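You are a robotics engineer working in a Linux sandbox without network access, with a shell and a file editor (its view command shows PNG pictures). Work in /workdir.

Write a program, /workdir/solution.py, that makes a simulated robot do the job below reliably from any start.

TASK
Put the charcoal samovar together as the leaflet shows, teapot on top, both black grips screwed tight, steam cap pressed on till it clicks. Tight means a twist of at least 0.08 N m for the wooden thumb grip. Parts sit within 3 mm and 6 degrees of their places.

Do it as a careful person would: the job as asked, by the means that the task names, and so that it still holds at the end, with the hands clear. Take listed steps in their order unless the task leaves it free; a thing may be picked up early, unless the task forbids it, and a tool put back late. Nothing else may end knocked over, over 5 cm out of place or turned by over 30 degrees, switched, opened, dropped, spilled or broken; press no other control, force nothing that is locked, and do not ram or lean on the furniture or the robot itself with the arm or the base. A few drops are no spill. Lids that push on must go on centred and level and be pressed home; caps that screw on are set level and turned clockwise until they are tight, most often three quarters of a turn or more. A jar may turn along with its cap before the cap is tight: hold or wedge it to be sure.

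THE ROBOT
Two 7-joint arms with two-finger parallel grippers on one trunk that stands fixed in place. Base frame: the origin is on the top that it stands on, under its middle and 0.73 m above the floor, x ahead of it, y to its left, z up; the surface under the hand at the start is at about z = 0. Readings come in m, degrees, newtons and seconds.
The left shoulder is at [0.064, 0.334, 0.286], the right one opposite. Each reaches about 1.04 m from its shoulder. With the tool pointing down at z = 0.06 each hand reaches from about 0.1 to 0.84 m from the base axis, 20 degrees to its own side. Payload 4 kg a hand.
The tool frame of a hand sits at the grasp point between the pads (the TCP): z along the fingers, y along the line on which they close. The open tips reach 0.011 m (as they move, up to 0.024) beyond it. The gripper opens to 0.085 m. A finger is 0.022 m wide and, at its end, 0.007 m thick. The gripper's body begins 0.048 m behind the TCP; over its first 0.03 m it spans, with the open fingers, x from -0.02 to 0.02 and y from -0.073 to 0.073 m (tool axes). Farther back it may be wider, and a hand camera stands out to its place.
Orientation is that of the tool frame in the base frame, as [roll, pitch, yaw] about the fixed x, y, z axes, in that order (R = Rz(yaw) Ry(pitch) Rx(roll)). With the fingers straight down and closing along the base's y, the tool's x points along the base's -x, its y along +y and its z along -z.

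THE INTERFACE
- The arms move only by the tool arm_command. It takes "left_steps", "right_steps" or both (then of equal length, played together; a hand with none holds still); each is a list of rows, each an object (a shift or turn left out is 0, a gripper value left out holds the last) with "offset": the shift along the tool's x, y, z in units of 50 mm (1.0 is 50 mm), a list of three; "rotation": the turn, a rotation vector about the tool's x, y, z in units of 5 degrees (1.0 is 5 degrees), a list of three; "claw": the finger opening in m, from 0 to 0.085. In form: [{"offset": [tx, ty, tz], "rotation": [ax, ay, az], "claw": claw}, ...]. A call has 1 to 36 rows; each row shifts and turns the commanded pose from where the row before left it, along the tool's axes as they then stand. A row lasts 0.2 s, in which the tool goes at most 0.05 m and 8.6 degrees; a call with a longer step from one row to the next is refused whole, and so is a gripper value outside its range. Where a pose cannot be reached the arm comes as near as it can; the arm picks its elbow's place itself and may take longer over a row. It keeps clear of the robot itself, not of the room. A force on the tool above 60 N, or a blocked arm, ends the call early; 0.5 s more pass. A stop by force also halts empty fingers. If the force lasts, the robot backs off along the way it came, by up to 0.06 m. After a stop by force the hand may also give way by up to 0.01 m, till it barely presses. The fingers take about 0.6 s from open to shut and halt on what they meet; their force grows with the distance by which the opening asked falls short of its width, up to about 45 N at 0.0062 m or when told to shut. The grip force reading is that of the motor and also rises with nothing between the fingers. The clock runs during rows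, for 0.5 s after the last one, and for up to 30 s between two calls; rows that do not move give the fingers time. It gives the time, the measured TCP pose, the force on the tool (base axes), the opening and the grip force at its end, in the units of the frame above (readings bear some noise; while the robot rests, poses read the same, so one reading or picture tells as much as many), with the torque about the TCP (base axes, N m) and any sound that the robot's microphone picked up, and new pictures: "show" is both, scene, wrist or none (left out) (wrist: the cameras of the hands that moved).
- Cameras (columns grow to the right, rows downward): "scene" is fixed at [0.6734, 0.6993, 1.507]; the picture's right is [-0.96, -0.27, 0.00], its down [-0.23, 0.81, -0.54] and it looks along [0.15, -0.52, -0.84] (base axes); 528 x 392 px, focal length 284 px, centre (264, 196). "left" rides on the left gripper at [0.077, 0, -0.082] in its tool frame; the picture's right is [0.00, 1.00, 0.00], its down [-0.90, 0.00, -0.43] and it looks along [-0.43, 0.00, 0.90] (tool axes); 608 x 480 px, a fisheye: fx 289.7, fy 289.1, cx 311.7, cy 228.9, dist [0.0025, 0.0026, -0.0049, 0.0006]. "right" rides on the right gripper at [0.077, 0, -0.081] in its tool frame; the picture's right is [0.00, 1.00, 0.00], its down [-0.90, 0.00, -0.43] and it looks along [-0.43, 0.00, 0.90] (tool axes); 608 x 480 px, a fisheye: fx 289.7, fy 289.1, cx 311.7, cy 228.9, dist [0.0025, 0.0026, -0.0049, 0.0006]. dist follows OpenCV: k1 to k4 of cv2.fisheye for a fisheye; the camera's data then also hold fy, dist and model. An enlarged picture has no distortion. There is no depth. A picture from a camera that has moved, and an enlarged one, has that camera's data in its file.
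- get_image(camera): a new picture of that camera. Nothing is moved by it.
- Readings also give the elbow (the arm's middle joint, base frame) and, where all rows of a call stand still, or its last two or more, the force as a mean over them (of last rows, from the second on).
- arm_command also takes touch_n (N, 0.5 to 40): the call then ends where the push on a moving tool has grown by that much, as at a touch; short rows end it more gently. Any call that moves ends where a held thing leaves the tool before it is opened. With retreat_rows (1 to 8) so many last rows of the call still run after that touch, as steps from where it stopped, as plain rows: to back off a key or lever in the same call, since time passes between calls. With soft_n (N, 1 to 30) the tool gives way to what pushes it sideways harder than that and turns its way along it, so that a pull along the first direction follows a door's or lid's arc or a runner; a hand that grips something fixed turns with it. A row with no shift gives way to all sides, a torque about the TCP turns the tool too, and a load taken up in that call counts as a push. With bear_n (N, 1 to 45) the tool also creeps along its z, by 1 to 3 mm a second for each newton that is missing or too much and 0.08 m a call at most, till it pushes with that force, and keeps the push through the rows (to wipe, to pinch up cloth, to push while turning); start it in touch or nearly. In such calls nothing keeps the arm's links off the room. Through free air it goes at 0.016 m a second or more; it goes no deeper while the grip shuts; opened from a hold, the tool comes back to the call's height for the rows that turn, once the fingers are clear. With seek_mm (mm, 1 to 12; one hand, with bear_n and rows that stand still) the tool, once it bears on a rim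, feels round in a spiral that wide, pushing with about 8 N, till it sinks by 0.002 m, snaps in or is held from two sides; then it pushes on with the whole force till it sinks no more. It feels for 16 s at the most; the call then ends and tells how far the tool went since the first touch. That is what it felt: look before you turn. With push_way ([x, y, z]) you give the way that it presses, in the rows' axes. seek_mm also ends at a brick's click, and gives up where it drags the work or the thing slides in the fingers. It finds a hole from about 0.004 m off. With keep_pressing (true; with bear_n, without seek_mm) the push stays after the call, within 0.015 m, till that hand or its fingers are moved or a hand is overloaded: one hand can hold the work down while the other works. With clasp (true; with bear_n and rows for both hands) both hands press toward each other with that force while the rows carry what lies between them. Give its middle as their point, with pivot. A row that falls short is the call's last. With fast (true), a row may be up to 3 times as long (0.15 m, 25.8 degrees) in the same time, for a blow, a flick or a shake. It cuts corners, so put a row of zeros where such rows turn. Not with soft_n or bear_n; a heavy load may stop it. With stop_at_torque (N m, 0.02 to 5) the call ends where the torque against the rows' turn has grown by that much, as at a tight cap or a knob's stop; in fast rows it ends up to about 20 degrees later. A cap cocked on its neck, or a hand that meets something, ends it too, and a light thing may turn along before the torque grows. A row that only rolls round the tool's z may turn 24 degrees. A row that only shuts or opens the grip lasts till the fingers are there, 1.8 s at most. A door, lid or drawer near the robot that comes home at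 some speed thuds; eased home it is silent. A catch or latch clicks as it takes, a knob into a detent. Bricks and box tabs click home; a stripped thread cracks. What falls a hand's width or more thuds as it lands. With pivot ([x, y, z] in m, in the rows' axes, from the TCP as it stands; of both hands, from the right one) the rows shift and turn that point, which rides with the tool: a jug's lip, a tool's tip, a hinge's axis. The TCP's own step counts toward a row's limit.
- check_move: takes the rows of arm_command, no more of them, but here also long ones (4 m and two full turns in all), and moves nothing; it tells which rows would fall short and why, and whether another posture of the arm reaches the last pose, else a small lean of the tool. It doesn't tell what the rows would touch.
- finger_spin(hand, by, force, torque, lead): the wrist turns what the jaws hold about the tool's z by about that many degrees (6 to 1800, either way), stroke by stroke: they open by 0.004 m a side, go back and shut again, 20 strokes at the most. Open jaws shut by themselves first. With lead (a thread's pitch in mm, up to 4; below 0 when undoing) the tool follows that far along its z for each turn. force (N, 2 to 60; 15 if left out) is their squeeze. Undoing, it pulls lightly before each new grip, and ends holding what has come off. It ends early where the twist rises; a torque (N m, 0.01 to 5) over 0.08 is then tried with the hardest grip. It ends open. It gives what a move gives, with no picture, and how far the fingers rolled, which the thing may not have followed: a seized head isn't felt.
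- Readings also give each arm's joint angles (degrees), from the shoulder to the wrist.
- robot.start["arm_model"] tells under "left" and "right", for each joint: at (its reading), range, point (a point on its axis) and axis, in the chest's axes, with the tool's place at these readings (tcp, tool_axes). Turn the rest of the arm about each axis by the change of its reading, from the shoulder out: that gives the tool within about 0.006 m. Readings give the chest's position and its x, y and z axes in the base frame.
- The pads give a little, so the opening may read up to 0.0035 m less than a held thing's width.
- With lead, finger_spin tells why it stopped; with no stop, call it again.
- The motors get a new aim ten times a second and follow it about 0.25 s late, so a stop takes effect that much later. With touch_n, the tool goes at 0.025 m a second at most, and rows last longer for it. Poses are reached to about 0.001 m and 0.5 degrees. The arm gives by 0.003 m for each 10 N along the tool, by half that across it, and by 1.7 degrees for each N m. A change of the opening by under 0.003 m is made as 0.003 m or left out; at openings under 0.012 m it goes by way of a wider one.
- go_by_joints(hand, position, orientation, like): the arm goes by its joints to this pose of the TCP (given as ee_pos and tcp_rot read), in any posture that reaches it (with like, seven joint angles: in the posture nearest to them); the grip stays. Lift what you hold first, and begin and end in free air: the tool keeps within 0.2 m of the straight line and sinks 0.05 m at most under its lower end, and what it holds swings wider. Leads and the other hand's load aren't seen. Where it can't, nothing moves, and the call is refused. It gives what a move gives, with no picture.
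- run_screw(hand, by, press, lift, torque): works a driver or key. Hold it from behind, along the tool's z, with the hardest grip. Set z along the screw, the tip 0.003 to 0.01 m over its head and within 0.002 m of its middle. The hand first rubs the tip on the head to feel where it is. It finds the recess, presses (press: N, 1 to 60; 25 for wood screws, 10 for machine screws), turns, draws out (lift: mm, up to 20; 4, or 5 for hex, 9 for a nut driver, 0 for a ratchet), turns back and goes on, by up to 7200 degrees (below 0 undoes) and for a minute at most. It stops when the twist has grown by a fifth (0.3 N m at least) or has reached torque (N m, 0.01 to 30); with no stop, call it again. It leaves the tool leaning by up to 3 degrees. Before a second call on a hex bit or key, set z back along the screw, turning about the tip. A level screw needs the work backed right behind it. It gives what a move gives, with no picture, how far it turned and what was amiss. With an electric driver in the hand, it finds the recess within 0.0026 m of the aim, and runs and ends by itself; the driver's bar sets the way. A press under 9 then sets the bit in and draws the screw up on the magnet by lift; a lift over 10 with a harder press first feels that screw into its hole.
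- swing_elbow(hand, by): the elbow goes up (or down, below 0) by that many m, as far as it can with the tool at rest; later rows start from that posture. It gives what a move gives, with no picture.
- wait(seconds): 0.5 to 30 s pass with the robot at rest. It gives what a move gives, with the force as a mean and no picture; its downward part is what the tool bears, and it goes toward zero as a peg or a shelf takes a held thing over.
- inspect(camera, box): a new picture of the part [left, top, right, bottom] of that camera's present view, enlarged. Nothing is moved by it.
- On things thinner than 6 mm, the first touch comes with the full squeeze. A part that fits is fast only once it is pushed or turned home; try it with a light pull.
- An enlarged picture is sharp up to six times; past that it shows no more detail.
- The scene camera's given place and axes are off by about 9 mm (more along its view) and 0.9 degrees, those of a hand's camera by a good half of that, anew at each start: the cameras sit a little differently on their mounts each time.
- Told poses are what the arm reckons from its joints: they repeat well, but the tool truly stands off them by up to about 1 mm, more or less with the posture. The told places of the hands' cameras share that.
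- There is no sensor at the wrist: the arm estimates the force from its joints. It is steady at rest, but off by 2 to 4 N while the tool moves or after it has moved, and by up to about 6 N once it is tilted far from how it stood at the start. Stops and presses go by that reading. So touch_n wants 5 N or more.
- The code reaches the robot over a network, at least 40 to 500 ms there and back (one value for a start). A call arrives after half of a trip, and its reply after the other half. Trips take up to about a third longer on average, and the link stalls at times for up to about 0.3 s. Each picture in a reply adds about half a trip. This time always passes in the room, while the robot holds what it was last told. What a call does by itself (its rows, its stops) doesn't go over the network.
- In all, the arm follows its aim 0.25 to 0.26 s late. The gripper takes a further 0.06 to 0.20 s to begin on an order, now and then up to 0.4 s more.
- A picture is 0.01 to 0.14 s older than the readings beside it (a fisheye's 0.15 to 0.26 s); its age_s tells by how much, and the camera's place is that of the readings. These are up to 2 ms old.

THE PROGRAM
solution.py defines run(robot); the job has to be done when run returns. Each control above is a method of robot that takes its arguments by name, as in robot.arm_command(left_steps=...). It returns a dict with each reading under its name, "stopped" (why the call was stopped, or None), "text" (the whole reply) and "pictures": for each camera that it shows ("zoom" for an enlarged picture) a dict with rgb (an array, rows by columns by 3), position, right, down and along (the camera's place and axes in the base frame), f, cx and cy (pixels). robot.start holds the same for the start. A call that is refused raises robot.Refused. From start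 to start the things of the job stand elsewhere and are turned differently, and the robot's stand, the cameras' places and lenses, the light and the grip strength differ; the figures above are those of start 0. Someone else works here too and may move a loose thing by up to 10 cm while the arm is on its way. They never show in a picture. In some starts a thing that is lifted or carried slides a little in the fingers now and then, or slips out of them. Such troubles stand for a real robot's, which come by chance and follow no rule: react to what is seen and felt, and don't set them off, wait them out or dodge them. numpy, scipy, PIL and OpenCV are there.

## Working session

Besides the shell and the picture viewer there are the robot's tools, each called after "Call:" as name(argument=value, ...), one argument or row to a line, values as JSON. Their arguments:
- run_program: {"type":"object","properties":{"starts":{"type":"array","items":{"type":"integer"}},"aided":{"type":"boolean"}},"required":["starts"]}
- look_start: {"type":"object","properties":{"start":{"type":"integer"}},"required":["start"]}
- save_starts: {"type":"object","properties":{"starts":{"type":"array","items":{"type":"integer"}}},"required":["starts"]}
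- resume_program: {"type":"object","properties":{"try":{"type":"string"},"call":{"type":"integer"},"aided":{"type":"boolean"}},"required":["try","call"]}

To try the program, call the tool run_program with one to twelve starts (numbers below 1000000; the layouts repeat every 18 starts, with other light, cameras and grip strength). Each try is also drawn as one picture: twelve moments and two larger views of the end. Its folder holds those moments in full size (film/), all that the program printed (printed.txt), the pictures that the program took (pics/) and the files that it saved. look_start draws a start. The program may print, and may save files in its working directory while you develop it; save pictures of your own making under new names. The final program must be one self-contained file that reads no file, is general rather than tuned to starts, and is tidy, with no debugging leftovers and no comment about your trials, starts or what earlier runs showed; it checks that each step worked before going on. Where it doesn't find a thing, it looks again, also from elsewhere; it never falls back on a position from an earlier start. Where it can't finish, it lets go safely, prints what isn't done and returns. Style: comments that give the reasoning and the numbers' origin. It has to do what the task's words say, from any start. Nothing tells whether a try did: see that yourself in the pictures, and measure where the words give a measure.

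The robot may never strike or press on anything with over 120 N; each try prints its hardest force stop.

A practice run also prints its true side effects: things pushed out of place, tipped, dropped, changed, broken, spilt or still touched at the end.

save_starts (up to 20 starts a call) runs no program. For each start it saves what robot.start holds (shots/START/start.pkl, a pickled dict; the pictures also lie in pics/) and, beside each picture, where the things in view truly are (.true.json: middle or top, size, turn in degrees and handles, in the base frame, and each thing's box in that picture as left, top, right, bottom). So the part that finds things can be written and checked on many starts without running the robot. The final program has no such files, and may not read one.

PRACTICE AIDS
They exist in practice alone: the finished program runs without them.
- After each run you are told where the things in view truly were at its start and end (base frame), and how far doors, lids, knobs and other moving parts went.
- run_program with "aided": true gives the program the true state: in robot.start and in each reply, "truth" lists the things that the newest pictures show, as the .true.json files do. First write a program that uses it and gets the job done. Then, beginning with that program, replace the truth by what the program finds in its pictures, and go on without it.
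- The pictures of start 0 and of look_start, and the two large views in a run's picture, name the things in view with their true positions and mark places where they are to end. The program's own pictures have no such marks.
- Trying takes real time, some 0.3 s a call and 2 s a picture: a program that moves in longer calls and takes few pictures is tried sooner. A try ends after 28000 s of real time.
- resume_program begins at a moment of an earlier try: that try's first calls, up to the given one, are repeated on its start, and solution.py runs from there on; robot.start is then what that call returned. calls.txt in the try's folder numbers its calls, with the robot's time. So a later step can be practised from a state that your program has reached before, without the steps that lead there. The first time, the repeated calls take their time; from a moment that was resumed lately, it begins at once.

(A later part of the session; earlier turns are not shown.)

```bash
cd /workdir && cat dev/src/10_math.py dev/src/20_shape.py
```

```text
"""Puts a charcoal samovar together as its leaflet shows.

Every thing on the table is modelled by its turned profiles, and is found by fitting the model's edges to the pictures
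of the hand cameras. A part is measured where it lies, in the fingers and on its seat. One that cannot be taken straight
to its seat is first set down more nearly upright. After any trouble the hands are freed, the scene is looked at again,
and the work goes on with the first part of the leaflet that is not done.
"""

import contextlib
import functools
import itertools
from collections import namedtuple

import cv2
import numpy as np
from scipy.optimize import least_squares
from scipy.spatial.transform import Rotation

MM = 0.001
DEG = np.pi / 180
X, Y, Z = np.eye(3)


class Trouble(Exception):
    """A step did not go as planned; another look and another attempt may mend it."""


class Stuck(Exception):
    """All that might have mended it has been tried."""


# ---------------------------------------------------------------- rigid motions (4 x 4 matrices, metres, radians)

def unit(v):
    v = np.asarray(v, float)
    return v / (np.linalg.norm(v, axis=-1, keepdims=True) + 1e-12)


def frame(rotation=np.eye(3), position=(0, 0, 0)):
    """A pose, or a stack of poses if either argument is a stack."""
    pose = np.zeros(np.broadcast_shapes(np.shape(rotation)[:-2], np.shape(position)[:-1]) + (4, 4))
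    pose[..., :3, :3], pose[..., :3, 3], pose[..., 3, 3] = rotation, position, 1
    return pose


def shift(v):
    return frame(position=v)


def turn(vector):
    return frame(Rotation.from_rotvec(vector).as_matrix())


def raised(pose, height):
    return shift(np.multiply.outer(height, Z)) @ pose


def inverse(pose):
    return np.linalg.inv(pose)


def carry(pose, points):
    """Points as moved by a pose, or by each of a stack of poses."""
    if pose.ndim > 2:
        return np.asarray(points) @ pose[..., :3, :3].swapaxes(-1, -2) + pose[..., None, :3, 3]
    return np.asarray(points) @ pose[:3, :3].T + pose[:3, 3]


def nudge(x):
    """The small motion with shift x[:3] and rotation vector x[3:6]."""
    return frame(cv2.Rodrigues(np.asarray(x[3:6], float))[0], x[:3])


def rotation_vector(pose):
    return Rotation.from_matrix(pose[..., :3, :3]).as_rotvec()


def swing(a, b):
    """The smallest turn that takes direction a to direction b."""
    axis = np.cross(a, b)
    if np.linalg.norm(axis) < 1e-9:
        axis = np.cross(a, X if abs(a[0]) < 0.9 else Y)
    return turn(unit(axis) * angle_between(a, b))


def angle_between(a, b):
    return np.arccos(np.clip((unit(a) * unit(b)).sum(-1), -1, 1))


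def heading(v):
    return np.arctan2(v[..., 1], v[..., 0])


def level(angle):
    return np.stack([np.cos(angle), np.sin(angle), np.zeros_like(angle)], -1)


def wrap(angle):
    return (angle + np.pi) % (2 * np.pi) - np.pi


def standing(position, yaw=0.0):
    return shift(position) @ turn(np.multiply.outer(yaw, Z))


def spins(count):
    """Turns about z that divide the full circle evenly."""
    return standing((0, 0, 0), np.arange(count) * 2 * np.pi / count)


def is_flat(pose):
    return abs(pose[2, 2]) > np.cos(0.1 * DEG)


def alike(a, b, distance, angle):
    return np.linalg.norm(a[:3, 3] - b[:3, 3]) < distance and np.linalg.norm(rotation_vector(inverse(a) @ b)) < angle


def nearest(poses, pose):
    return poses[np.abs(poses - pose).sum((1, 2)).argmin()]


def upright(pose, height):
    """The pose stood straight, with its origin at that height."""
    return standing((*pose[:2, 3], height), heading(pose[:3, 0]))


def apart(a, b):
    """The distance of two places as seen from above."""
    return np.linalg.norm((np.asarray(a) - b)[..., :2], axis=-1)



# ---------------------------------------------------------------- shapes and the edges that they show

def lathe(profile, at=(0, 0, 0), axis=Z):
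    """A turned piece. Its closed profile is (radius, height) pairs in mm: out along the foot, up, and back in."""
    return np.reshape(profile, (-1, 2)) * MM, shift(np.array(at) * MM) @ swing(Z, unit(axis))


def rod(a, b, radius):
    length = np.linalg.norm(np.subtract(b, a))
    return lathe([0, 0, radius, 0, radius, length, 0, length], a, np.subtract(b, a))


def bent_rod(corners, radius):
    return [rod(a, b, radius) for a, b in zip(corners, corners[1:])]


def block(low, high, pose=np.eye(4)):
    """A box between two opposite corners (mm), as half its size and the pose of its middle."""
    return np.subtract(high, low) * MM / 2, pose @ shift(np.add(high, low) * MM / 2)


FAR = 30 * MM  # gaps wider than this are all alike


class Shape:
    """A rigid thing of turned pieces, tubes (their ends draw no edge), wires (edges only) and blocks (bulk only).

    Corners of a profile that turn by less than blunt degrees look rounded, and show only where they form the outline.
    """

    def __init__(self, pieces=(), tubes=(), wires=(), blocks=(), blunt=40):
        self.blunt, self.edged, self.tubes = blunt * DEG, pieces, tubes
        self.pieces, self.wires, self.blocks = [*pieces, *tubes], np.reshape(wires, (-1, 2, 3)) * MM, blocks
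        rings, bands = [], []
        cloud = [carry(pose, half * np.array(list(itertools.product((-1, 1), repeat=3)))) for half, pose in blocks]
        for k, (profile, pose) in enumerate(self.pieces):
            cloud.append(carry(pose, np.concatenate([r * level(np.arange(0, 2 * np.pi, min(0.008 / r, 0.5))) + z * Z
                                                     for r, z in profile if r > 0])))
            ahead = np.roll(profile, -1, 0)
            normal = unit((ahead - profile) @ [[0, -1], [1, 0]])
            for i, (r, z) in enumerate(profile):
                if max(r, ahead[i, 0]) > 0:
                    bands.append([*pose[:3, 3], *pose[:3, 2], r, z, *ahead[i], *normal[i]])
                if r > 0 and k < len(pieces):
                    rings.append((pose, r, z, normal[i - 1], normal[i]))
        self.rings, self.bands, self.sampled = rings, np.reshape(bands, (-1, 12)), {}
        self.clouds, self.cloud = cloud, np.concatenate(cloud)
        self.low, self.high = self.cloud.min(0), self.cloud.max(0)
        self.middle = (self.low + self.high) / 2
        self.radius = np.linalg.norm(self.cloud - self.middle, axis=1).max()

    def split(self):
        """The shape as two: the round core on its axis, and the details that stick out of that and show its turn."""
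        return [Shape(*([(profile, pose) for profile, pose in kind if (np.abs(pose[:2, 2:]).max() < 1e-4) == on_axis]
                        for kind in (self.edged, self.tubes))) for on_axis in (True, False)]

    def distance(self, points):
        """How far points (own axes) are outside the shape, up to FAR; below zero inside."""
        gap = np.full(len(points), FAR)
        near = np.flatnonzero(((points > self.low - FAR) & (points < self.high + FAR)).all(1))
        for profile, pose in self.pieces if len(near) else ():
            x, y, z = ((points[near] - pose[:3, 3]) @ pose[:3, :3]).T
            flat = np.column_stack([np.hypot(x, y), z])
            close = ((flat > profile.min(0) - FAR) & (flat < profile.max(0) + FAR)).all(1)
            dr, dz = flat[close].T[..., None] - profile.T[:, None]
            run_r, run_z = (np.roll(profile, -1, 0) - profile).T
            s = np.clip((dr * run_r + dz * run_z) / (run_r ** 2 + run_z ** 2), 0, 1)
            # A point is inside the profile if an odd number of its sides lie farther out at that height.
            walls_beyond = (((dz < 0) != (dz < run_z)) & ((dr * run_z < dz * run_r) == (run_z > 0))).sum(1)
            here = np.hypot(dr - s * run_r, dz - s * run_z).min(1) * (1 - 2 * (walls_beyond % 2))
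            gap[near[close]] = np.minimum(gap[near[close]], here)
        for half, pose in self.blocks:
            over = np.abs((points[near] - pose[:3, 3]) @ pose[:3, :3]) - half
            gap[near] = np.minimum(gap[near], np.linalg.norm(np.maximum(over, 0), axis=1) + np.minimum(over.max(1), 0))
        return gap

    def ring_points(self, step):
        """Points round every corner of the profiles, with their tangents and the normals of the two faces there."""
        if step not in self.sampled:
            out = [np.zeros((0, 4, 3))]
            for pose, r, z, before, after in self.rings:
                t = np.linspace(0, 2 * np.pi, max(8, int(2 * np.pi * r / step)), endpoint=False)[:, None]
                outward, axis = np.cos(t) * pose[:3, 0] + np.sin(t) * pose[:3, 1], pose[:3, 2]
                out.append(np.stack([pose[:3, 3] + r * outward + z * axis, np.cross(axis, outward),
                                     before[0] * outward + before[1] * axis,
                                     after[0] * outward + after[1] * axis], 1))
            self.sampled[step] = np.concatenate(out).transpose(1, 0, 2)
        return self.sampled[step]

    def hits(self, eye, points):
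        """Where the rays from eye (0) through points (1) meet the surface: (rays, bands, 2), inf for a miss."""
        centre, axis, (r0, z0, r1, z1, nr, nz) = self.bands[:, :3], self.bands[:, 3:6], self.bands[:, 6:].T
        ray, off = points - eye, eye - centre
        # Each band lies on the cone nr * r = k0 + k1 * t along a ray; squared, that is a quadratic in t.
        z_eye, z_ray = (off * axis).sum(1), ray @ axis.T
        rr = (ray * ray).sum(1)[:, None] - z_ray ** 2, ray @ off.T - z_eye * z_ray, (off * off).sum(1) - z_eye ** 2
        k0, k1 = nr * r0 + nz * (z0 - z_eye), -nz * z_ray
        a, b, c = nr ** 2 * rr[0] - k1 ** 2, nr ** 2 * rr[1] - k0 * k1, nr ** 2 * rr[2] - k0 ** 2
        square = np.where(np.abs(nr) < 1e-6, 0, b * b - a * c)
        out = []
        for sign in (-1, 1):
            t = (-b + sign * np.sqrt(np.maximum(square, 0))) / (a + 1e-30)
            dr = np.sqrt(np.maximum(rr[0] * t * t + 2 * rr[1] * t + rr[2], 0)) - r0
            dz = z_eye + t * z_ray - z0
            along = (dr * (r1 - r0) + dz * (z1 - z0)) / ((r1 - r0) ** 2 + (z1 - z0) ** 2)
            real = (square >= 0) & (t > 0) & (along >= 0) & (along <= 1) & (np.abs(dr * nr + dz * nz) < 1e-5)
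            out.append(np.where(real, t, np.inf))
        return np.stack(out, 2)

    def edges(self, eye, step):
        """The edges seen from eye (own axes), about step apart: points, tangents, outward normals, is-outline."""
        step = 1.25 ** round(np.log(step) / np.log(1.25))
        point, tangent, before, after = self.ring_points(step)
        front = [((eye - point) * n).sum(1) > 0 for n in (before, after)]
        keep = (front[0] != front[1]) | (front[0] & ((before * after).sum(1) < np.cos(self.blunt)))
        found = [(point[keep], tangent[keep], unit(before + after)[keep])]
        for band in self.bands:  # an outward band draws the two lines along which the view grazes it
            centre, axis, (r0, z0, r1, z1, nr, nz) = band[:3], band[3:6], band[6:]
            height = (eye - centre) @ axis
            toward = eye - centre - height * axis
            graze = (nr * r0 - nz * (height - z0)) / (nr * np.linalg.norm(toward) + 1e-12)
            count = round(np.hypot(r1 - r0, z1 - z0) / step)
            if nr > 0 and abs(graze) < 1 and count:
                toward, s = unit(toward), (np.arange(count)[:, None] + 0.5) / count
                sideways = np.sqrt(1 - graze ** 2) * np.cross(axis, toward)
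                for outward in (graze * toward + sideways, graze * toward - sideways):
                    run = (r1 - r0) * outward + (z1 - z0) * axis
                    found.append((centre + r0 * outward + z0 * axis + s * run, unit(run) + 0 * s,
                                  nr * outward + nz * axis + 0 * s))
        for a, b in self.wires:
            count = max(1, round(np.linalg.norm(b - a) / step))
            s = (np.arange(count)[:, None] + 0.5) / count
            found.append((a + s * (b - a), unit(b - a) + 0 * s, Z + 0 * s))
        point, tangent, normal = (np.concatenate(v) for v in zip(*found))
        first = self.hits(eye, point + 0.08 * MM * normal).min((1, 2), initial=np.inf)
        seen = first > 1
        return point[seen], tangent[seen], normal[seen], np.isinf(first[seen])
```

```bash
cd /workdir && cat dev/src/30_parts.py dev/src/35_hand.py
```

```text
# ---------------------------------------------------------------- the samovar set (mm, measured from pictures)

BOARD_TOP = 12 * MM
BOARD_HALF = np.array([460, 165]) * MM

# An upright stretch, on the part's axis or x beside it, that the pads may pinch in any of turns about it.
Hold = namedtuple("Hold", "low high width turns x", defaults=[spins(24), 0])


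class Thing:
    """Something on the table. pose (foot of its axis, z up along it) is None until it has been found."""

    def __init__(self, name, shape, pose=None):
        self.name, self.shape, self.pose = name, shape, pose
        self.round = len(shape.pieces) == 1  # it looks the same in every turn about its axis
        self.large = shape.radius > 50 * MM
        self.turns = spins(1)  # the turns about its axis in which it is as good as in any other
        self.members = {self}  # the things that its shape takes in
        self.doubted = False  # it has to be looked at before its pose is trusted

    @property
    def middle(self):
        return carry(self.pose, self.shape.middle)


class Part(Thing):
    """A loose part and where it belongs: at seat in its host's axes, in any of turns about its own axis.

    It first meets the host entry mm above that and is let go drop mm above it. A part that has to be screwed or
    pressed home comes to rest proud mm above its seat at first.
    """

    def __init__(self, name, shape, holds, host, seat, entry, turns=spins(24), drop=0, proud=0):
        super().__init__(name, shape)
        self.holds, self.host, self.seat, self.turns = holds, host, shift(np.array(seat) * MM), turns
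        self.entry, self.drop, self.proud = entry * MM, drop * MM, proud * MM
        self.mounted = self.fast = False  # it has been put on its seat; it has been screwed or pressed home there
        self.last_seen = None  # where the search begins if it is lost
        self.placings = self.strokes = 0  # how often it has been put on its seat; how many strokes it has been screwed

    @property
    def done(self):
        return self.mounted and not self.doubted and (self.fast or not self.proud)

    def forget(self):
        self.last_seen, self.pose, self.mounted, self.doubted = self.middle, None, False, False

    def suppose_seated(self):
        self.pose, self.mounted, self.doubted = self.seats()[0], True, True

    def due(self):
        """Where it belongs if every part under it sits exactly."""
        return (self.host.due() if isinstance(self.host, Part) else self.host.pose) @ self.seat

    def seats(self):
        """Its places on the host as that stands. A round host may stand in any turn, so the body's heading counts."""
        footing = self.host.pose
        if self.host.round:
            footing = standing(footing[:3, 3], heading(self.due()[:3, 0]))
        return footing @ self.seat @ self.turns


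def samovar_set():
    """The body, and the loose parts in the leaflet's order. The tap points along -y, the handles lie on the x axis."""
    body = Thing("samovar body", Shape(
        [lathe([67.8, 85, 71.4, 85, 71.4, 152, 73.4, 153.5, 71.9, 165, 67.8, 165]),
         lathe([15.8, 60, 19, 60, 19, 200, 15.8, 200]),
         lathe([0, 70, 11, 70, 11, 98, 7.2, 98, 6.1, 96.8, 6.1, 76, 0, 76], (0, -100, 0)),
         rod((98, -23.7, 145), (98, 23.7, 145), 7.1), rod((-98, -23.7, 145), (-98, 23.7, 145), 7.1)],
        [lathe([0, 48, 40, 50, 58, 60, 68, 74, 71, 85, 67.8, 85, 55, 66, 0, 62]),
         rod((0, -70, 84), (0, -91, 84), 6.3),
         *bent_rod([(0, -109, 82), (0, -122, 82), (0, -128, 77), (0, -130, 60)], 4.6)],
        blocks=[block((-52, -52, 0), (52, 52, 50)), block((66, -30, 120), (102, 30, 146)),
                block((-102, -30, 120), (-66, 30, 146))]))
    bow = [lathe([4.45, 0, 5.7, -2.17, 8.2, -2.17, 9.45, 0, 8.2, 2.17, 5.7, 2.17], at, Y)
           for at in ((-8, 0, 38), (8, 0, 38), (0, 0, 50))]
    key = Part("tap key", Shape([lathe([0, 0, 4, 0, 5.5, 1.5, 5.5, 20, 9, 20, 9, 24, 4, 24, 4, 32, 0, 32]), *bow],
                                blunt=65),
               [Hold(53, 59, 4.3, spins(2)), Hold(36, 40, 34.9, spins(4)[1::2])],
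               body, (0, -100, 78), 20, spins(2))
    studs = [lathe([0, 11, 2.4, 11, 2.4, 18.6, 1.5, 19.4, 0, 19.4], (x, 0, 0)) for x in (-55, 55)]
    vent = lathe([0, 11, 4.2, 11, 4.2, 18.8, 0, 18.8], (0, -55, 0))
    cover = Part("ring cover", Shape([lathe([19.8, 5.5, 65.4, 5.5, 65.4, 0, 67.3, 0, 67.3, 5.5, 74, 5.5, 74, 8.5,
                                             60, 11.6, 25, 11.6, 25, 25.6, 19.8, 25.6]), *studs, vent]),
                 [Hold(13, 25.6, 50)], body, (0, 0, 159.5), 36, spins(1))
    grip = Shape([lathe([2.75, 0, 8, 0, 6.3, 6, 10.7, 11, 11.5, 21, 8, 25.1, 0, 26, 0, 10, 2.75, 10])])
    grips = [Part(f"{side} thumb grip", grip, [Hold(14, 21.1, 23)], cover, (x, 0, 11.6), 7.8, proud=2)
             for side, x in (("left", -55), ("right", 55))]
    cap = Part("steam cap", Shape([lathe([5.3, 0, 8, 0, 8, 14, 5, 17, 0, 17, 0, 12, 4.5, 12, 4.5, 1])]),
               [Hold(0, 14, 16)], cover, (0, -55, 11.6), 7.2, proud=5)
    damper = Part("chimney damper", Shape([lathe([0, 0, 14.2, 0, 15.2, 1, 15.2, 8, 18.5, 8, 18.5, 11, 7, 11, 7, 23,
                                                  5, 25, 0, 25])]),
                  [Hold(11, 23, 14), Hold(8, 11, 37)], body, (0, 0, 192), 8)
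    crown = Part("teapot crown", Shape([lathe([20.4, 0, 23.5, 0, 23.5, 18, 29, 30, 29, 46, 25.7, 46, 25.05, 40,
                                               20.4, 40])]),
                 [Hold(30, 46, 58)], body, (0, 0, 185), 18)
    handle = [(-35, 0, 50), (-55.4, 0, 54.7), (-63.5, 0, 52.5), (-68.4, 0, 45.3), (-68.1, 0, 33.4), (-62, 0, 25.3),
              (-39, 0, 21.6)]
    spout = [(41, 0, 26.7), (56, 0, 34.3), (62.4, 0, 54.3), (70, 0, 62)]
    belly = lathe([0, 0, 24, 0, 24, 4, 30, 10, 39.3, 20, 42.7, 27, 43.4, 34, 42.2, 41, 37.3, 48, 33.4, 53.5, 26, 59,
                   26, 64, 21.9, 64, 21.9, 57, 34, 45, 38.5, 33, 35, 21, 24, 9, 0, 5])
    # The belly is wider than the jaws and the neck is too low for the pads, so the teapot is held by its handle, with
    # the camera over its belly. Where no wrist can turn that way, the spout serves in the same manner.
    pot = Part("brewing teapot", Shape([belly], bent_rod(handle, 4.6) + bent_rod(spout, 5.1)),
               [Hold(21, 31, 9.5, spins(2)[1:], -60), Hold(33, 43, 10.2, spins(1), 58)],
               crown, (0, 0, 40), 6, spins(1))
    # The infuser's flange is no wider than the teapot's neck, which stops the finger tips 5 mm short of the seat.
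    infuser = Part("leaf infuser", Shape([lathe([0, 0, 18.8, 0, 20.8, 2, 20.8, 35, 25.5, 35, 25.5, 37, 18.1, 37,
                                                 18.1, 3, 0, 3])]),
                   [Hold(35, 37, 51), Hold(2, 30, 41.6)], pot, (0, 0, 29), 35, drop=5)
    lid = Part("teapot cover", Shape([lathe([0, 0, 16.5, 0, 17.7, 1.2, 17.7, 7, 25.5, 7, 25.5, 10, 7, 16, 7, 26,
                                             4, 29, 0, 29])]),
               [Hold(16, 26, 14), Hold(7, 10, 51)], infuser, (0, 0, 30), 7)
    return body, [key, cover, *grips, cap, damper, crown, pot, infuser, lid]


BOARD_CORNERS = np.array([(-460, -165, 12), (460, -165, 12), (460, 165, 12), (-460, 165, 12)])
LEAFLET_CORNERS = np.array([(-210, 0, 5), (210, 0, 5), (210, 153, 264.5), (-210, 153, 264.5)])


def furnishings():
    """The board, the wooden peg that stands on it, and the leaflet; origins lie on the table, x along the long side."""
    board = Shape(wires=list(zip(BOARD_CORNERS, np.roll(BOARD_CORNERS, 1, 0))),
                  blocks=[block(BOARD_CORNERS[0] * (1, 1, 0), BOARD_CORNERS[2])])
    peg = Shape([lathe([0, 0, 12, 0, 12, 24, 7.1, 24, 6.1, 23, 6.1, 4, 0, 4])])
    leaflet = Shape(wires=list(zip(LEAFLET_CORNERS, np.roll(LEAFLET_CORNERS, 1, 0))),
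                    blocks=[block((-214, -0.5, 0), (214, 40, 305), shift(5 * MM * Z) @ turn(-X * 30.5 * DEG))])
    return Thing("board", board), Thing("peg", peg), Thing("leaflet", leaflet)


# ---------------------------------------------------------------- the hand's outline (tool axes)

OPEN = 0.085
DOWN = turn(Y * np.pi)
# A hand camera's nominal pose in the tool's axes.
MOUNT = frame(np.column_stack([Y, unit([-0.9028, 0, -0.43]), unit([-0.43, 0, 0.9028])]), (0.0769, 0, -0.0818))
PAD_HALF = 11 * MM


def tip_reach(opening):
    """How far the finger tips stand beyond the TCP: the pads swing on 57 mm links, from 11 mm (open) to 24 mm."""
    return np.sqrt(0.05715 ** 2 - (opening / 2 - 0.0049) ** 2) - 0.0326


def hand_bars(opening):
    """The hand as bars, in mm: the two ends (y, z) of the middle line, half the width, and the span in x."""
    face, tip = opening / 2 / MM, tip_reach(opening) / MM
    joint, elbow = (face + 8, tip - 45), (face + 26, tip - 50)
    finger = [((face + 3.3, tip), (face + 3.3, tip - 37.5), 3.3, -11, 11),
              ((face + 10, tip - 6), (face + 10, tip - 42), 3.5, -7.5, 7.5),
              ((face + 7, tip - 38), (12.7, -80), 7, -19, 19),
              (joint, (face + 32, tip - 50), 7, -13.5, 13.5),
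              (elbow, (63, -108 + 1.4 * tip), 7, -14, 14)]
    mirrored = [((-a[0], a[1]), (-b[0], b[1]), *rest) for a, b, *rest in finger]
    return finger + mirrored + [((0, -46), (0, -78), 27, -17, 17), ((0, -78), (0, -140), 40, -36, 36)]


# The wrist, the camera, and the block on the other side.
UNSEEN_BARS = [((0, -140), (0, -300), 43, -43, 43), ((0, -72), (0, -126), 20, 36, 90),
               ((0, -78), (0, -140), 16, -52, -36)]


def bar_points(bar, gap):
    """Points on a bar's surface, at most gap (mm) apart."""
    a, b, half, x0, x1 = np.array(bar[0], float), np.array(bar[1], float), *bar[2:]
    counts = [int(size / gap) + 2 for size in (np.linalg.norm(b - a), 2 * half, x1 - x0)]
    grid = np.stack(np.meshgrid(*[np.linspace(0, 1, n) for n in counts]), -1).reshape(-1, 3)
    s, t, u = grid[((grid == 0) | (grid == 1)).any(1)].T
    flat = a + s[:, None] * (b - a) + (2 * t[:, None] - 1) * half * (unit(b - a) @ [[0, 1], [-1, 0]])
    return np.column_stack([x0 + u * (x1 - x0), flat]) * MM


@functools.lru_cache(64)
def hand_points(opening, gap):
    """Points on the hand's surface: gap (mm) apart on the fingers, twice that on the bulkier pieces behind them."""
    return np.concatenate([bar_points(bar, gap if bar[2] < 10 else 2 * gap)
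                           for bar in hand_bars(opening) + UNSEEN_BARS])


def tip_points(opening):
    """Points on the pads' ends, where a grasp is tightest; the inner ones keep 1.5 mm off what is pinched."""
    across = np.linspace(-PAD_HALF, PAD_HALF, 9)
    return np.array([(x, side * (opening / 2 + depth * MM), tip_reach(opening))
                     for side in (-1, 1) for depth, xs in ((1.5, across), (6.6, across[::8])) for x in xs])
```

```bash
cd /workdir && cat dev/src/35_hand.py | head -5; cat dev/src/40_fit.py dev/src/45_search.py dev/src/47_rough.py
```

```text
# ---------------------------------------------------------------- the hand's outline (tool axes)

OPEN = 0.085

# ---------------------------------------------------------------- pictures, and fitting shapes to them

class View:
    """A whole (fisheye) or an enlarged (pinhole) picture. told is the camera's told pose, fix its mount's error."""

    def __init__(self, picture, fix=np.eye(4)):
        axes = np.column_stack([picture["right"], picture["down"], picture["along"]])
        self.told = frame(Rotation.from_matrix(axes).as_matrix(), picture["position"])
        self.camera = self.told @ fix
        self.rgb, self.f, self.dist = picture["rgb"], picture["f"], picture.get("dist")
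        self.scale = np.array([self.f, picture.get("fy", self.f)])
        self.centre = np.array([picture["cx"], picture["cy"]]) - 0.5
        self.free = np.zeros(self.rgb.shape[:2], np.uint8)
        self.free[4:-4, 4:-4] = 1
        if self.dist is not None:  # the fisheye's image ends about 62 degrees off its axis
            self.free &= cv2.circle(0 * self.free, self.centre.astype(int), int(60 * DEG * self.f), 1, -1)
        self.blockers = []  # shapes that may hide what is looked for, each with its pose as seen from the camera
        self.maps = {}
        # The root lifts the faint edges of black parts to a par with those of bright ones.
        tone = cv2.GaussianBlur(np.sqrt(self.rgb.astype(np.float32) + 8) * 16, (0, 0), 1.0)
        self.slopes = [cv2.Sobel(tone, cv2.CV_32F, *order, scale=1 / 8) for order in ((1, 0), (0, 1))]
        self.grain = max(0.35, float(np.quantile(np.linalg.norm(self.slopes[0][::3, ::3], axis=2), 0.3)))

    def pixels(self, points):
        """Columns and rows of points that are given in the camera's axes."""
        if self.dist is None:
            return self.centre + self.scale * points[..., :2] / np.maximum(points[..., 2:], 1e-3)
        aside = np.hypot(points[..., :1], points[..., 1:2]) + 1e-9
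        angle = np.minimum(np.arctan2(aside, points[..., 2:]), np.pi / 2)
        bent = angle * np.polyval([*self.dist[::-1], 1], angle ** 2)
        return self.centre + self.scale * points[..., :2] * (bent / aside)

    def project(self, points):
        return self.pixels(carry(inverse(self.camera), points))

    def sees(self, pixels):
        return sample(self.free, pixels, cv2.INTER_NEAREST) > 0

    def outline(self, shape, pose, spacing=5):
        """A shape's edges (pose in the camera's axes) that the picture can show: points, pixels, outward normals."""
        step = spacing * max(pose[2, 3], 0.05) / self.f
        point, tangent, normal, outer = shape.edges(inverse(pose)[:3, 3], step)
        pixel, ahead, beside = (self.pixels(carry(pose, point + 1e-4 * d)) for d in (0, tangent, normal))
        across = unit(ahead - pixel) @ [[0, -1], [1, 0]]
        across *= np.where(((beside - pixel) * across).sum(1) < 0, -1, 1)[:, None]
        # Edges that run toward the camera are drawn short; they count by their length in the picture.
        length = np.minimum(np.linalg.norm(ahead - pixel, axis=1) * step / 1e-4 / spacing, 1.5)
        # Edges that fall on top of each other count once.
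        cells = np.unique((pixel / spacing).round() @ [1, 4096], return_inverse=True)[1]
        length *= np.minimum(1.6 / np.bincount(cells, length + 1e-9), 1)[cells]
        keep = self.sees(pixel)
        for other, its_pose in self.blockers:
            into = inverse(its_pose)
            keep[keep] = other.hits(into[:3, 3], carry(into @ pose, point[keep])).min((1, 2), initial=9) > 0.995
        return point[keep], pixel[keep], across[keep], length[keep], outer[keep]

    def crossings(self, pixel, across, reach):
        """How surely a sharp edge crosses each normal (0 to 1), and at which offset, in steps of one pixel."""
        steps = np.arange(-reach - 3, reach + 4, dtype=float)
        along = across @ [[0, 1], [-1, 0]]
        line = pixel[:, None] + steps[:, None] * across[:, None]
        sx, sy = (sum(sample(s, line + k * along[:, None]) for k in (-1.5, 0, 1.5)) / 3 for s in self.slopes)
        rise = np.linalg.norm(sx * across[:, None, :1] + sy * across[:, None, 1:], axis=2)
        skew = np.linalg.norm(sx * along[:, None, :1] + sy * along[:, None, 1:], axis=2)[:, 3:-3]
        mid, left, right = rise[:, 3:-3], rise[:, 2:-4], rise[:, 4:-2]
        # Shadows and reflections are soft: only what stands out from the slope 3 px to the side counts.
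        sharp = np.maximum(mid - np.minimum(rise[:, :-6], rise[:, 6:]) / 2 - (rise[:, :-6] + rise[:, 6:]) / 4, 0)
        sure = sharp ** 2 / (sharp ** 2 + (2.5 * self.grain) ** 2) / (1 + (skew / (0.35 * mid + 1e-6)) ** 4)
        peak = (mid >= left) & (mid > right) & self.sees(line[:, 3:-3])
        offset = steps[3:-3] + np.clip((right - left) / (2 * (2 * mid - left - right) + 1e-6), -0.5, 0.5)
        return sure * peak, offset


def sample(image, pixels, how=cv2.INTER_LINEAR):
    where = np.clip(pixels, -99, 9999).astype(np.float32)
    if where.size == 0:
        return np.zeros(where.shape[:-1] + image.shape[2:], image.dtype)
    grid = where.reshape(-1, where.shape[-2], 2)
    return cv2.remap(image, grid, None, how).reshape(where.shape[:-1] + image.shape[2:])


def solve(shape, views, place, spread, widths, x=None, spacing=5):
    """Finds the numbers x for which the shape, at place(x, view) in each camera's axes, lies on the pictures' edges.

    spread is how far each number is expected to be from zero. Each round pairs the model's edges with those in the
    picture within about one of widths (px). Also returns the share and the length (px) of the edges that were met.
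    """
    spread = np.asarray(spread, float)
    x = np.zeros(len(spread)) if x is None else np.array(x, float)
    loose = np.flatnonzero(spread)
    for width in widths:
        normal, pull = np.diag(spread[loose] ** -2.0), -x[loose] / spread[loose] ** 2
        met = total = 0.0
        for view in views:
            pose = place(x, view)
            point, pixel, across, length, _ = view.outline(shape, pose, spacing)
            if not len(point):
                continue
            sure, offset = view.crossings(pixel, across, int(2.5 * width + 1))
            near = sure * np.exp(-0.5 * (offset / width) ** 2)
            met += length @ (sure * np.exp(-0.5 * offset ** 2)).max(1)
            total += length.sum()
            if width < 2:
                near = near * (near == near.max(1, keepdims=True))
            weight = near.sum(1)
            miss = (near * offset).sum(1) / (weight + 1e-9)
            # Neighbouring points share their errors, so each is taken as good to no better than 1 px.
            weight = length * weight / (weight + 0.3) / max(1.0, width / 2) ** 2
            moved = [view.pixels(carry(place(x + 1e-5 * np.eye(len(x))[i], view), point)) for i in loose]
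            slope = (((np.array(moved) - pixel) * across).sum(2) / 1e-5).T
            normal += slope.T @ (slope * weight[:, None])
            pull += slope.T @ (weight * miss)
        x[loose] += np.linalg.solve(normal, pull)
    return x, met / max(total, 1.0), met * spacing


# The widths (px) of a fit's rounds: the first ones catch an edge from afar, the last ones tell it from its neighbours.
COARSE = (8, 8, 6, 6, 4, 4, 3, 2)
FINE = (3, 2, 1.5, 1.2, 1, 1)


class Match(namedtuple("Match", "pose share length")):
    @property
    def merit(self):
        """The evidence for a fit: the length of the edges met, less half the length of those missed."""
        return self.length * (1.5 - 0.5 / max(self.share, 0.01))

    @property
    def worth(self):
        """A fit that may tilt always does a little better than a flat one, so it has to do clearly better."""
        return self.merit * (1 if is_flat(self.pose) else 0.88)

    @property
    def sure(self):
        """The right shape meets 0.6 to 0.95 of its edges; a wrong one, under 0.55 or only a short stretch."""
        return self.share > 0.55 and self.merit > 150


def fit(shape, views, pose, spread, widths=COARSE + FINE, pivot=None, x=None, spacing=5):
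    """Refines a pose. spread is along and about the pivot's axes, by default the shape's own, at its middle."""
    pivot = pose @ shift(shape.middle[2] * Z) if pivot is None else pivot
    before, after = {view: inverse(view.camera) @ pivot for view in views}, inverse(pivot) @ pose
    x, share, length = solve(shape, views, lambda x, view: before[view] @ nudge(x) @ after, spread, widths, x, spacing)
    return Match(pivot @ nudge(x) @ after, share, length)



def covered(view, clouds, margin):
    """The part of a picture that convex clouds of points (camera's axes) cover, widened by margin (px)."""
    mask = np.zeros_like(view.free)
    for points in clouds:
        points = points[points[:, 2] > 0.015]
        if len(points) > 2:
            cv2.fillConvexPoly(mask, cv2.convexHull(view.pixels(points).round().astype(np.int32)), 1)
    return cv2.dilate(mask, np.ones((2 * margin + 1,) * 2, np.uint8)) > 0


def hide_hand(view, opening):
    """Marks the part of a picture that the camera's own hand covers."""
    to_camera = inverse(view.camera) @ view.told @ inverse(MOUNT)
    view.free[covered(view, [carry(to_camera, bar_points(bar, 15)) for bar in hand_bars(opening)],
                      int(0.004 * view.f) + 1)] = 0


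def edge_maps(view, cell):
    """For each of twelve directions, how clearly a sharp edge with that normal passes each cell of the picture."""
    sx, sy = view.slopes
    xx, xy, yy = (cv2.GaussianBlur((a * b).sum(2), (0, 0), 1.0) for a, b in ((sx, sx), (sx, sy), (sy, sy)))
    size = np.sqrt((sx * sx + sy * sy).sum(2))
    sharp = np.maximum(size - cv2.GaussianBlur(size, (0, 0), 3.0), 0)
    sure = sharp ** 2 / (sharp ** 2 + (2 * view.grain) ** 2) * view.free
    spin = np.hypot(xx - yy, 2 * xy) + 1e-6
    maps = []
    for k in range(12):
        agreement = ((xx - yy) * np.cos(k * np.pi / 6) + 2 * xy * np.sin(k * np.pi / 6)) / spin
        wide = cv2.dilate(sure * np.maximum(agreement, 0) ** 4, np.ones((cell, cell), np.uint8))
        maps.append(cv2.GaussianBlur(wide, (0, 0), 0.6 * cell)[::cell, ::cell])
    maps = np.array(maps, np.float32)
    # Texture answers in all directions; taking off the mean keeps it from passing for an outline.
    return maps - 0.5 * maps.mean(0)


def search(shape, view, poses, reach, blur, keep):
    """Slides each pose up to reach across the picture, in steps of about blur (both m); returns the best ones."""
    to_camera = inverse(view.camera)
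    scale = view.f / (to_camera @ poses[0])[2, 3]
    cell = max(2, round(blur * scale))
    n = max(1, round(reach * scale / cell))
    if cell not in view.maps:
        view.maps[cell] = edge_maps(view, cell)
    maps = np.pad(view.maps[cell], ((0, 0), (n, n + 1), (n, n + 1)))
    windows = np.lib.stride_tricks.sliding_window_view(maps, (2 * n + 1, 2 * n + 1), (1, 2))
    found = []
    for pose in poses:
        seen = to_camera @ pose
        _, pixel, across, length, outer = view.outline(shape, seen, 2.5 * cell)
        if len(pixel) < 6:
            continue
        column, row = (pixel / cell).round().astype(int).T
        bins = (np.arctan2(across[:, 1], across[:, 0]) / np.pi * 12).round().astype(int) % 12
        weight = length * (1 + outer)
        score = np.tensordot(weight, windows[bins, row, column], 1) / weight.sum() ** 0.75
        r, c = np.unravel_index(score.argmax(), score.shape)
        slide = np.array([c - n, r - n, 0]) * cell * seen[2, 3] / view.f
        # Sliding changes the side from which the thing is seen, so it is turned along with the line of sight.
        spin = swing(seen[:3, 3], seen[:3, 3] + slide)[:3, :3]
        found.append((score.max(), view.camera @ frame(spin @ seen[:3, :3], seen[:3, 3] + slide)))
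    return [pose for _, pose in sorted(found, key=lambda f: -f[0])[:keep]]


def directions(count):
    """Unit vectors spread evenly over the sphere, from straight up to straight down."""
    z, t = np.linspace(1, -1, count), np.arange(count) * np.pi * (3 - np.sqrt(5))
    return np.column_stack([np.sqrt(1 - z * z) * np.cos(t), np.sqrt(1 - z * z) * np.sin(t), z])



def log_colours(rgb, blur):
    return np.log(cv2.GaussianBlur(rgb.astype(np.float32), (0, 0), blur) + 8)


def paleness(view):
    """High for board and paper, middling for wood, low for brass, in light or shadow. Print is closed over first."""
    closed = cv2.morphologyEx(view.rgb, cv2.MORPH_CLOSE, cv2.getStructuringElement(cv2.MORPH_ELLIPSE, (19, 19)))
    return log_colours(closed, 1.5) @ np.float32([-0.85, 0, 1])


def scan(views, images, inner, outer, poses):
    """For each pose, by how much the images are higher at its inner points than at the outer ones paired with them."""
    score = 0.0
    for view, image in zip(views, images):
        a, b = (view.project(carry(poses, points)) for points in (inner, outer))
        # Capping each pair keeps a few strong contrasts from outvoting the rest of the outline.
        score = score + (np.clip(sample(image, a) - sample(image, b), -0.1, 0.2) * view.sees(a) * view.sees(b)).mean(1)
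    return score


def border(corners, width):
    """Pairs of points along a rectangle's sides, width inside and width outside of it."""
    ahead = np.roll(corners, -1, 0) - corners
    inward = np.repeat(unit(np.roll(ahead, -1, 0)), 8, 0)
    line = (corners[:, None] + np.linspace(0.08, 0.92, 8)[:, None] * ahead[:, None]).reshape(-1, 3)
    return line + width * inward, line - width * inward


def table_poses(yaws, height=0.0):
    """A coarse grid of poses over the part of the table that the arms can reach."""
    grid = np.stack(np.meshgrid(np.arange(0.1, 0.9, 0.02), np.arange(-0.8, 0.8, 0.02), [height]), -1).reshape(-1, 3)
    return (shift(grid)[:, None] @ standing((0, 0, 0), np.array(yaws) * DEG)).reshape(-1, 4, 4)


def roughly(views, pairs, poses):
    """That one of the poses which suits the pictures best, refined by ever smaller random steps."""
    images, random = [paleness(view) for view in views], np.random.default_rng(0)
    batches = np.array_split(poses, len(poses) // 4000 + 1)
    pose = poses[np.concatenate([scan(views, images, *pairs(0.025), batch) for batch in batches]).argmax()]
    for width in (0.02, 0.016, 0.012, 0.01):
        poses = pose @ standing(random.normal(0, 0.6 * width, (600, 3)) * (1, 1, 0), random.normal(0, 2 * width, 600))
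        pose = poses[scan(views, images, *pairs(width), poses).argmax()]
    return pose


CELL = 2 * MM  # the grid of the ground's map: fine enough for the 16 mm steam cap


def blobs(colours, shown):
    """Spots that stand out from their surroundings in a map of the ground: their contrast and cell, the best first."""
    # Shadows darken the ground but hardly change its hue, so brightness counts for less.
    colours = colours @ np.float32([[0.12, 0.7, 0.4], [0.12, 0, -0.8], [0.12, -0.7, 0.4]])

    def mean(size):
        weight = cv2.GaussianBlur(shown.astype(np.float32), (0, 0), size)[..., None]
        return cv2.GaussianBlur(colours * shown[..., None], (0, 0), size) / np.where(weight > 0.6, weight, np.nan)

    found = []
    for radius in (4, 6, 9, 14, 22, 36):
        middle = mean(0.5 * radius)
        around = np.pad(mean(0.25 * radius), ((64, 64), (64, 64), (0, 0)), constant_values=np.nan)
        steps = 64 + (1.7 * radius * level(np.arange(12) * 30 * DEG)[:, :2]).round().astype(int)
        contrast = np.array([np.linalg.norm(middle - around[r:r + len(shown), c:c + shown.shape[1]], axis=2)
                             for r, c in steps])
        # An edge or a stripe looks the same both ways along itself; a spot differs along every line through it.
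        one_way, other_way = contrast[:6], contrast[6:]
        score = np.nan_to_num(np.fmin.reduce(np.fmin(one_way, other_way) + np.fmax(one_way, other_way))) / 2
        score[np.isnan(contrast).sum(0) > 5] = 0
        peaks = (score == cv2.dilate(score, np.ones((2 * radius + 1,) * 2, np.uint8))) & (score > 0.05)
        found += [(score[tuple(cell)], cell) for cell in np.argwhere(peaks)]
    return sorted(found, key=lambda blob: -blob[0])
```

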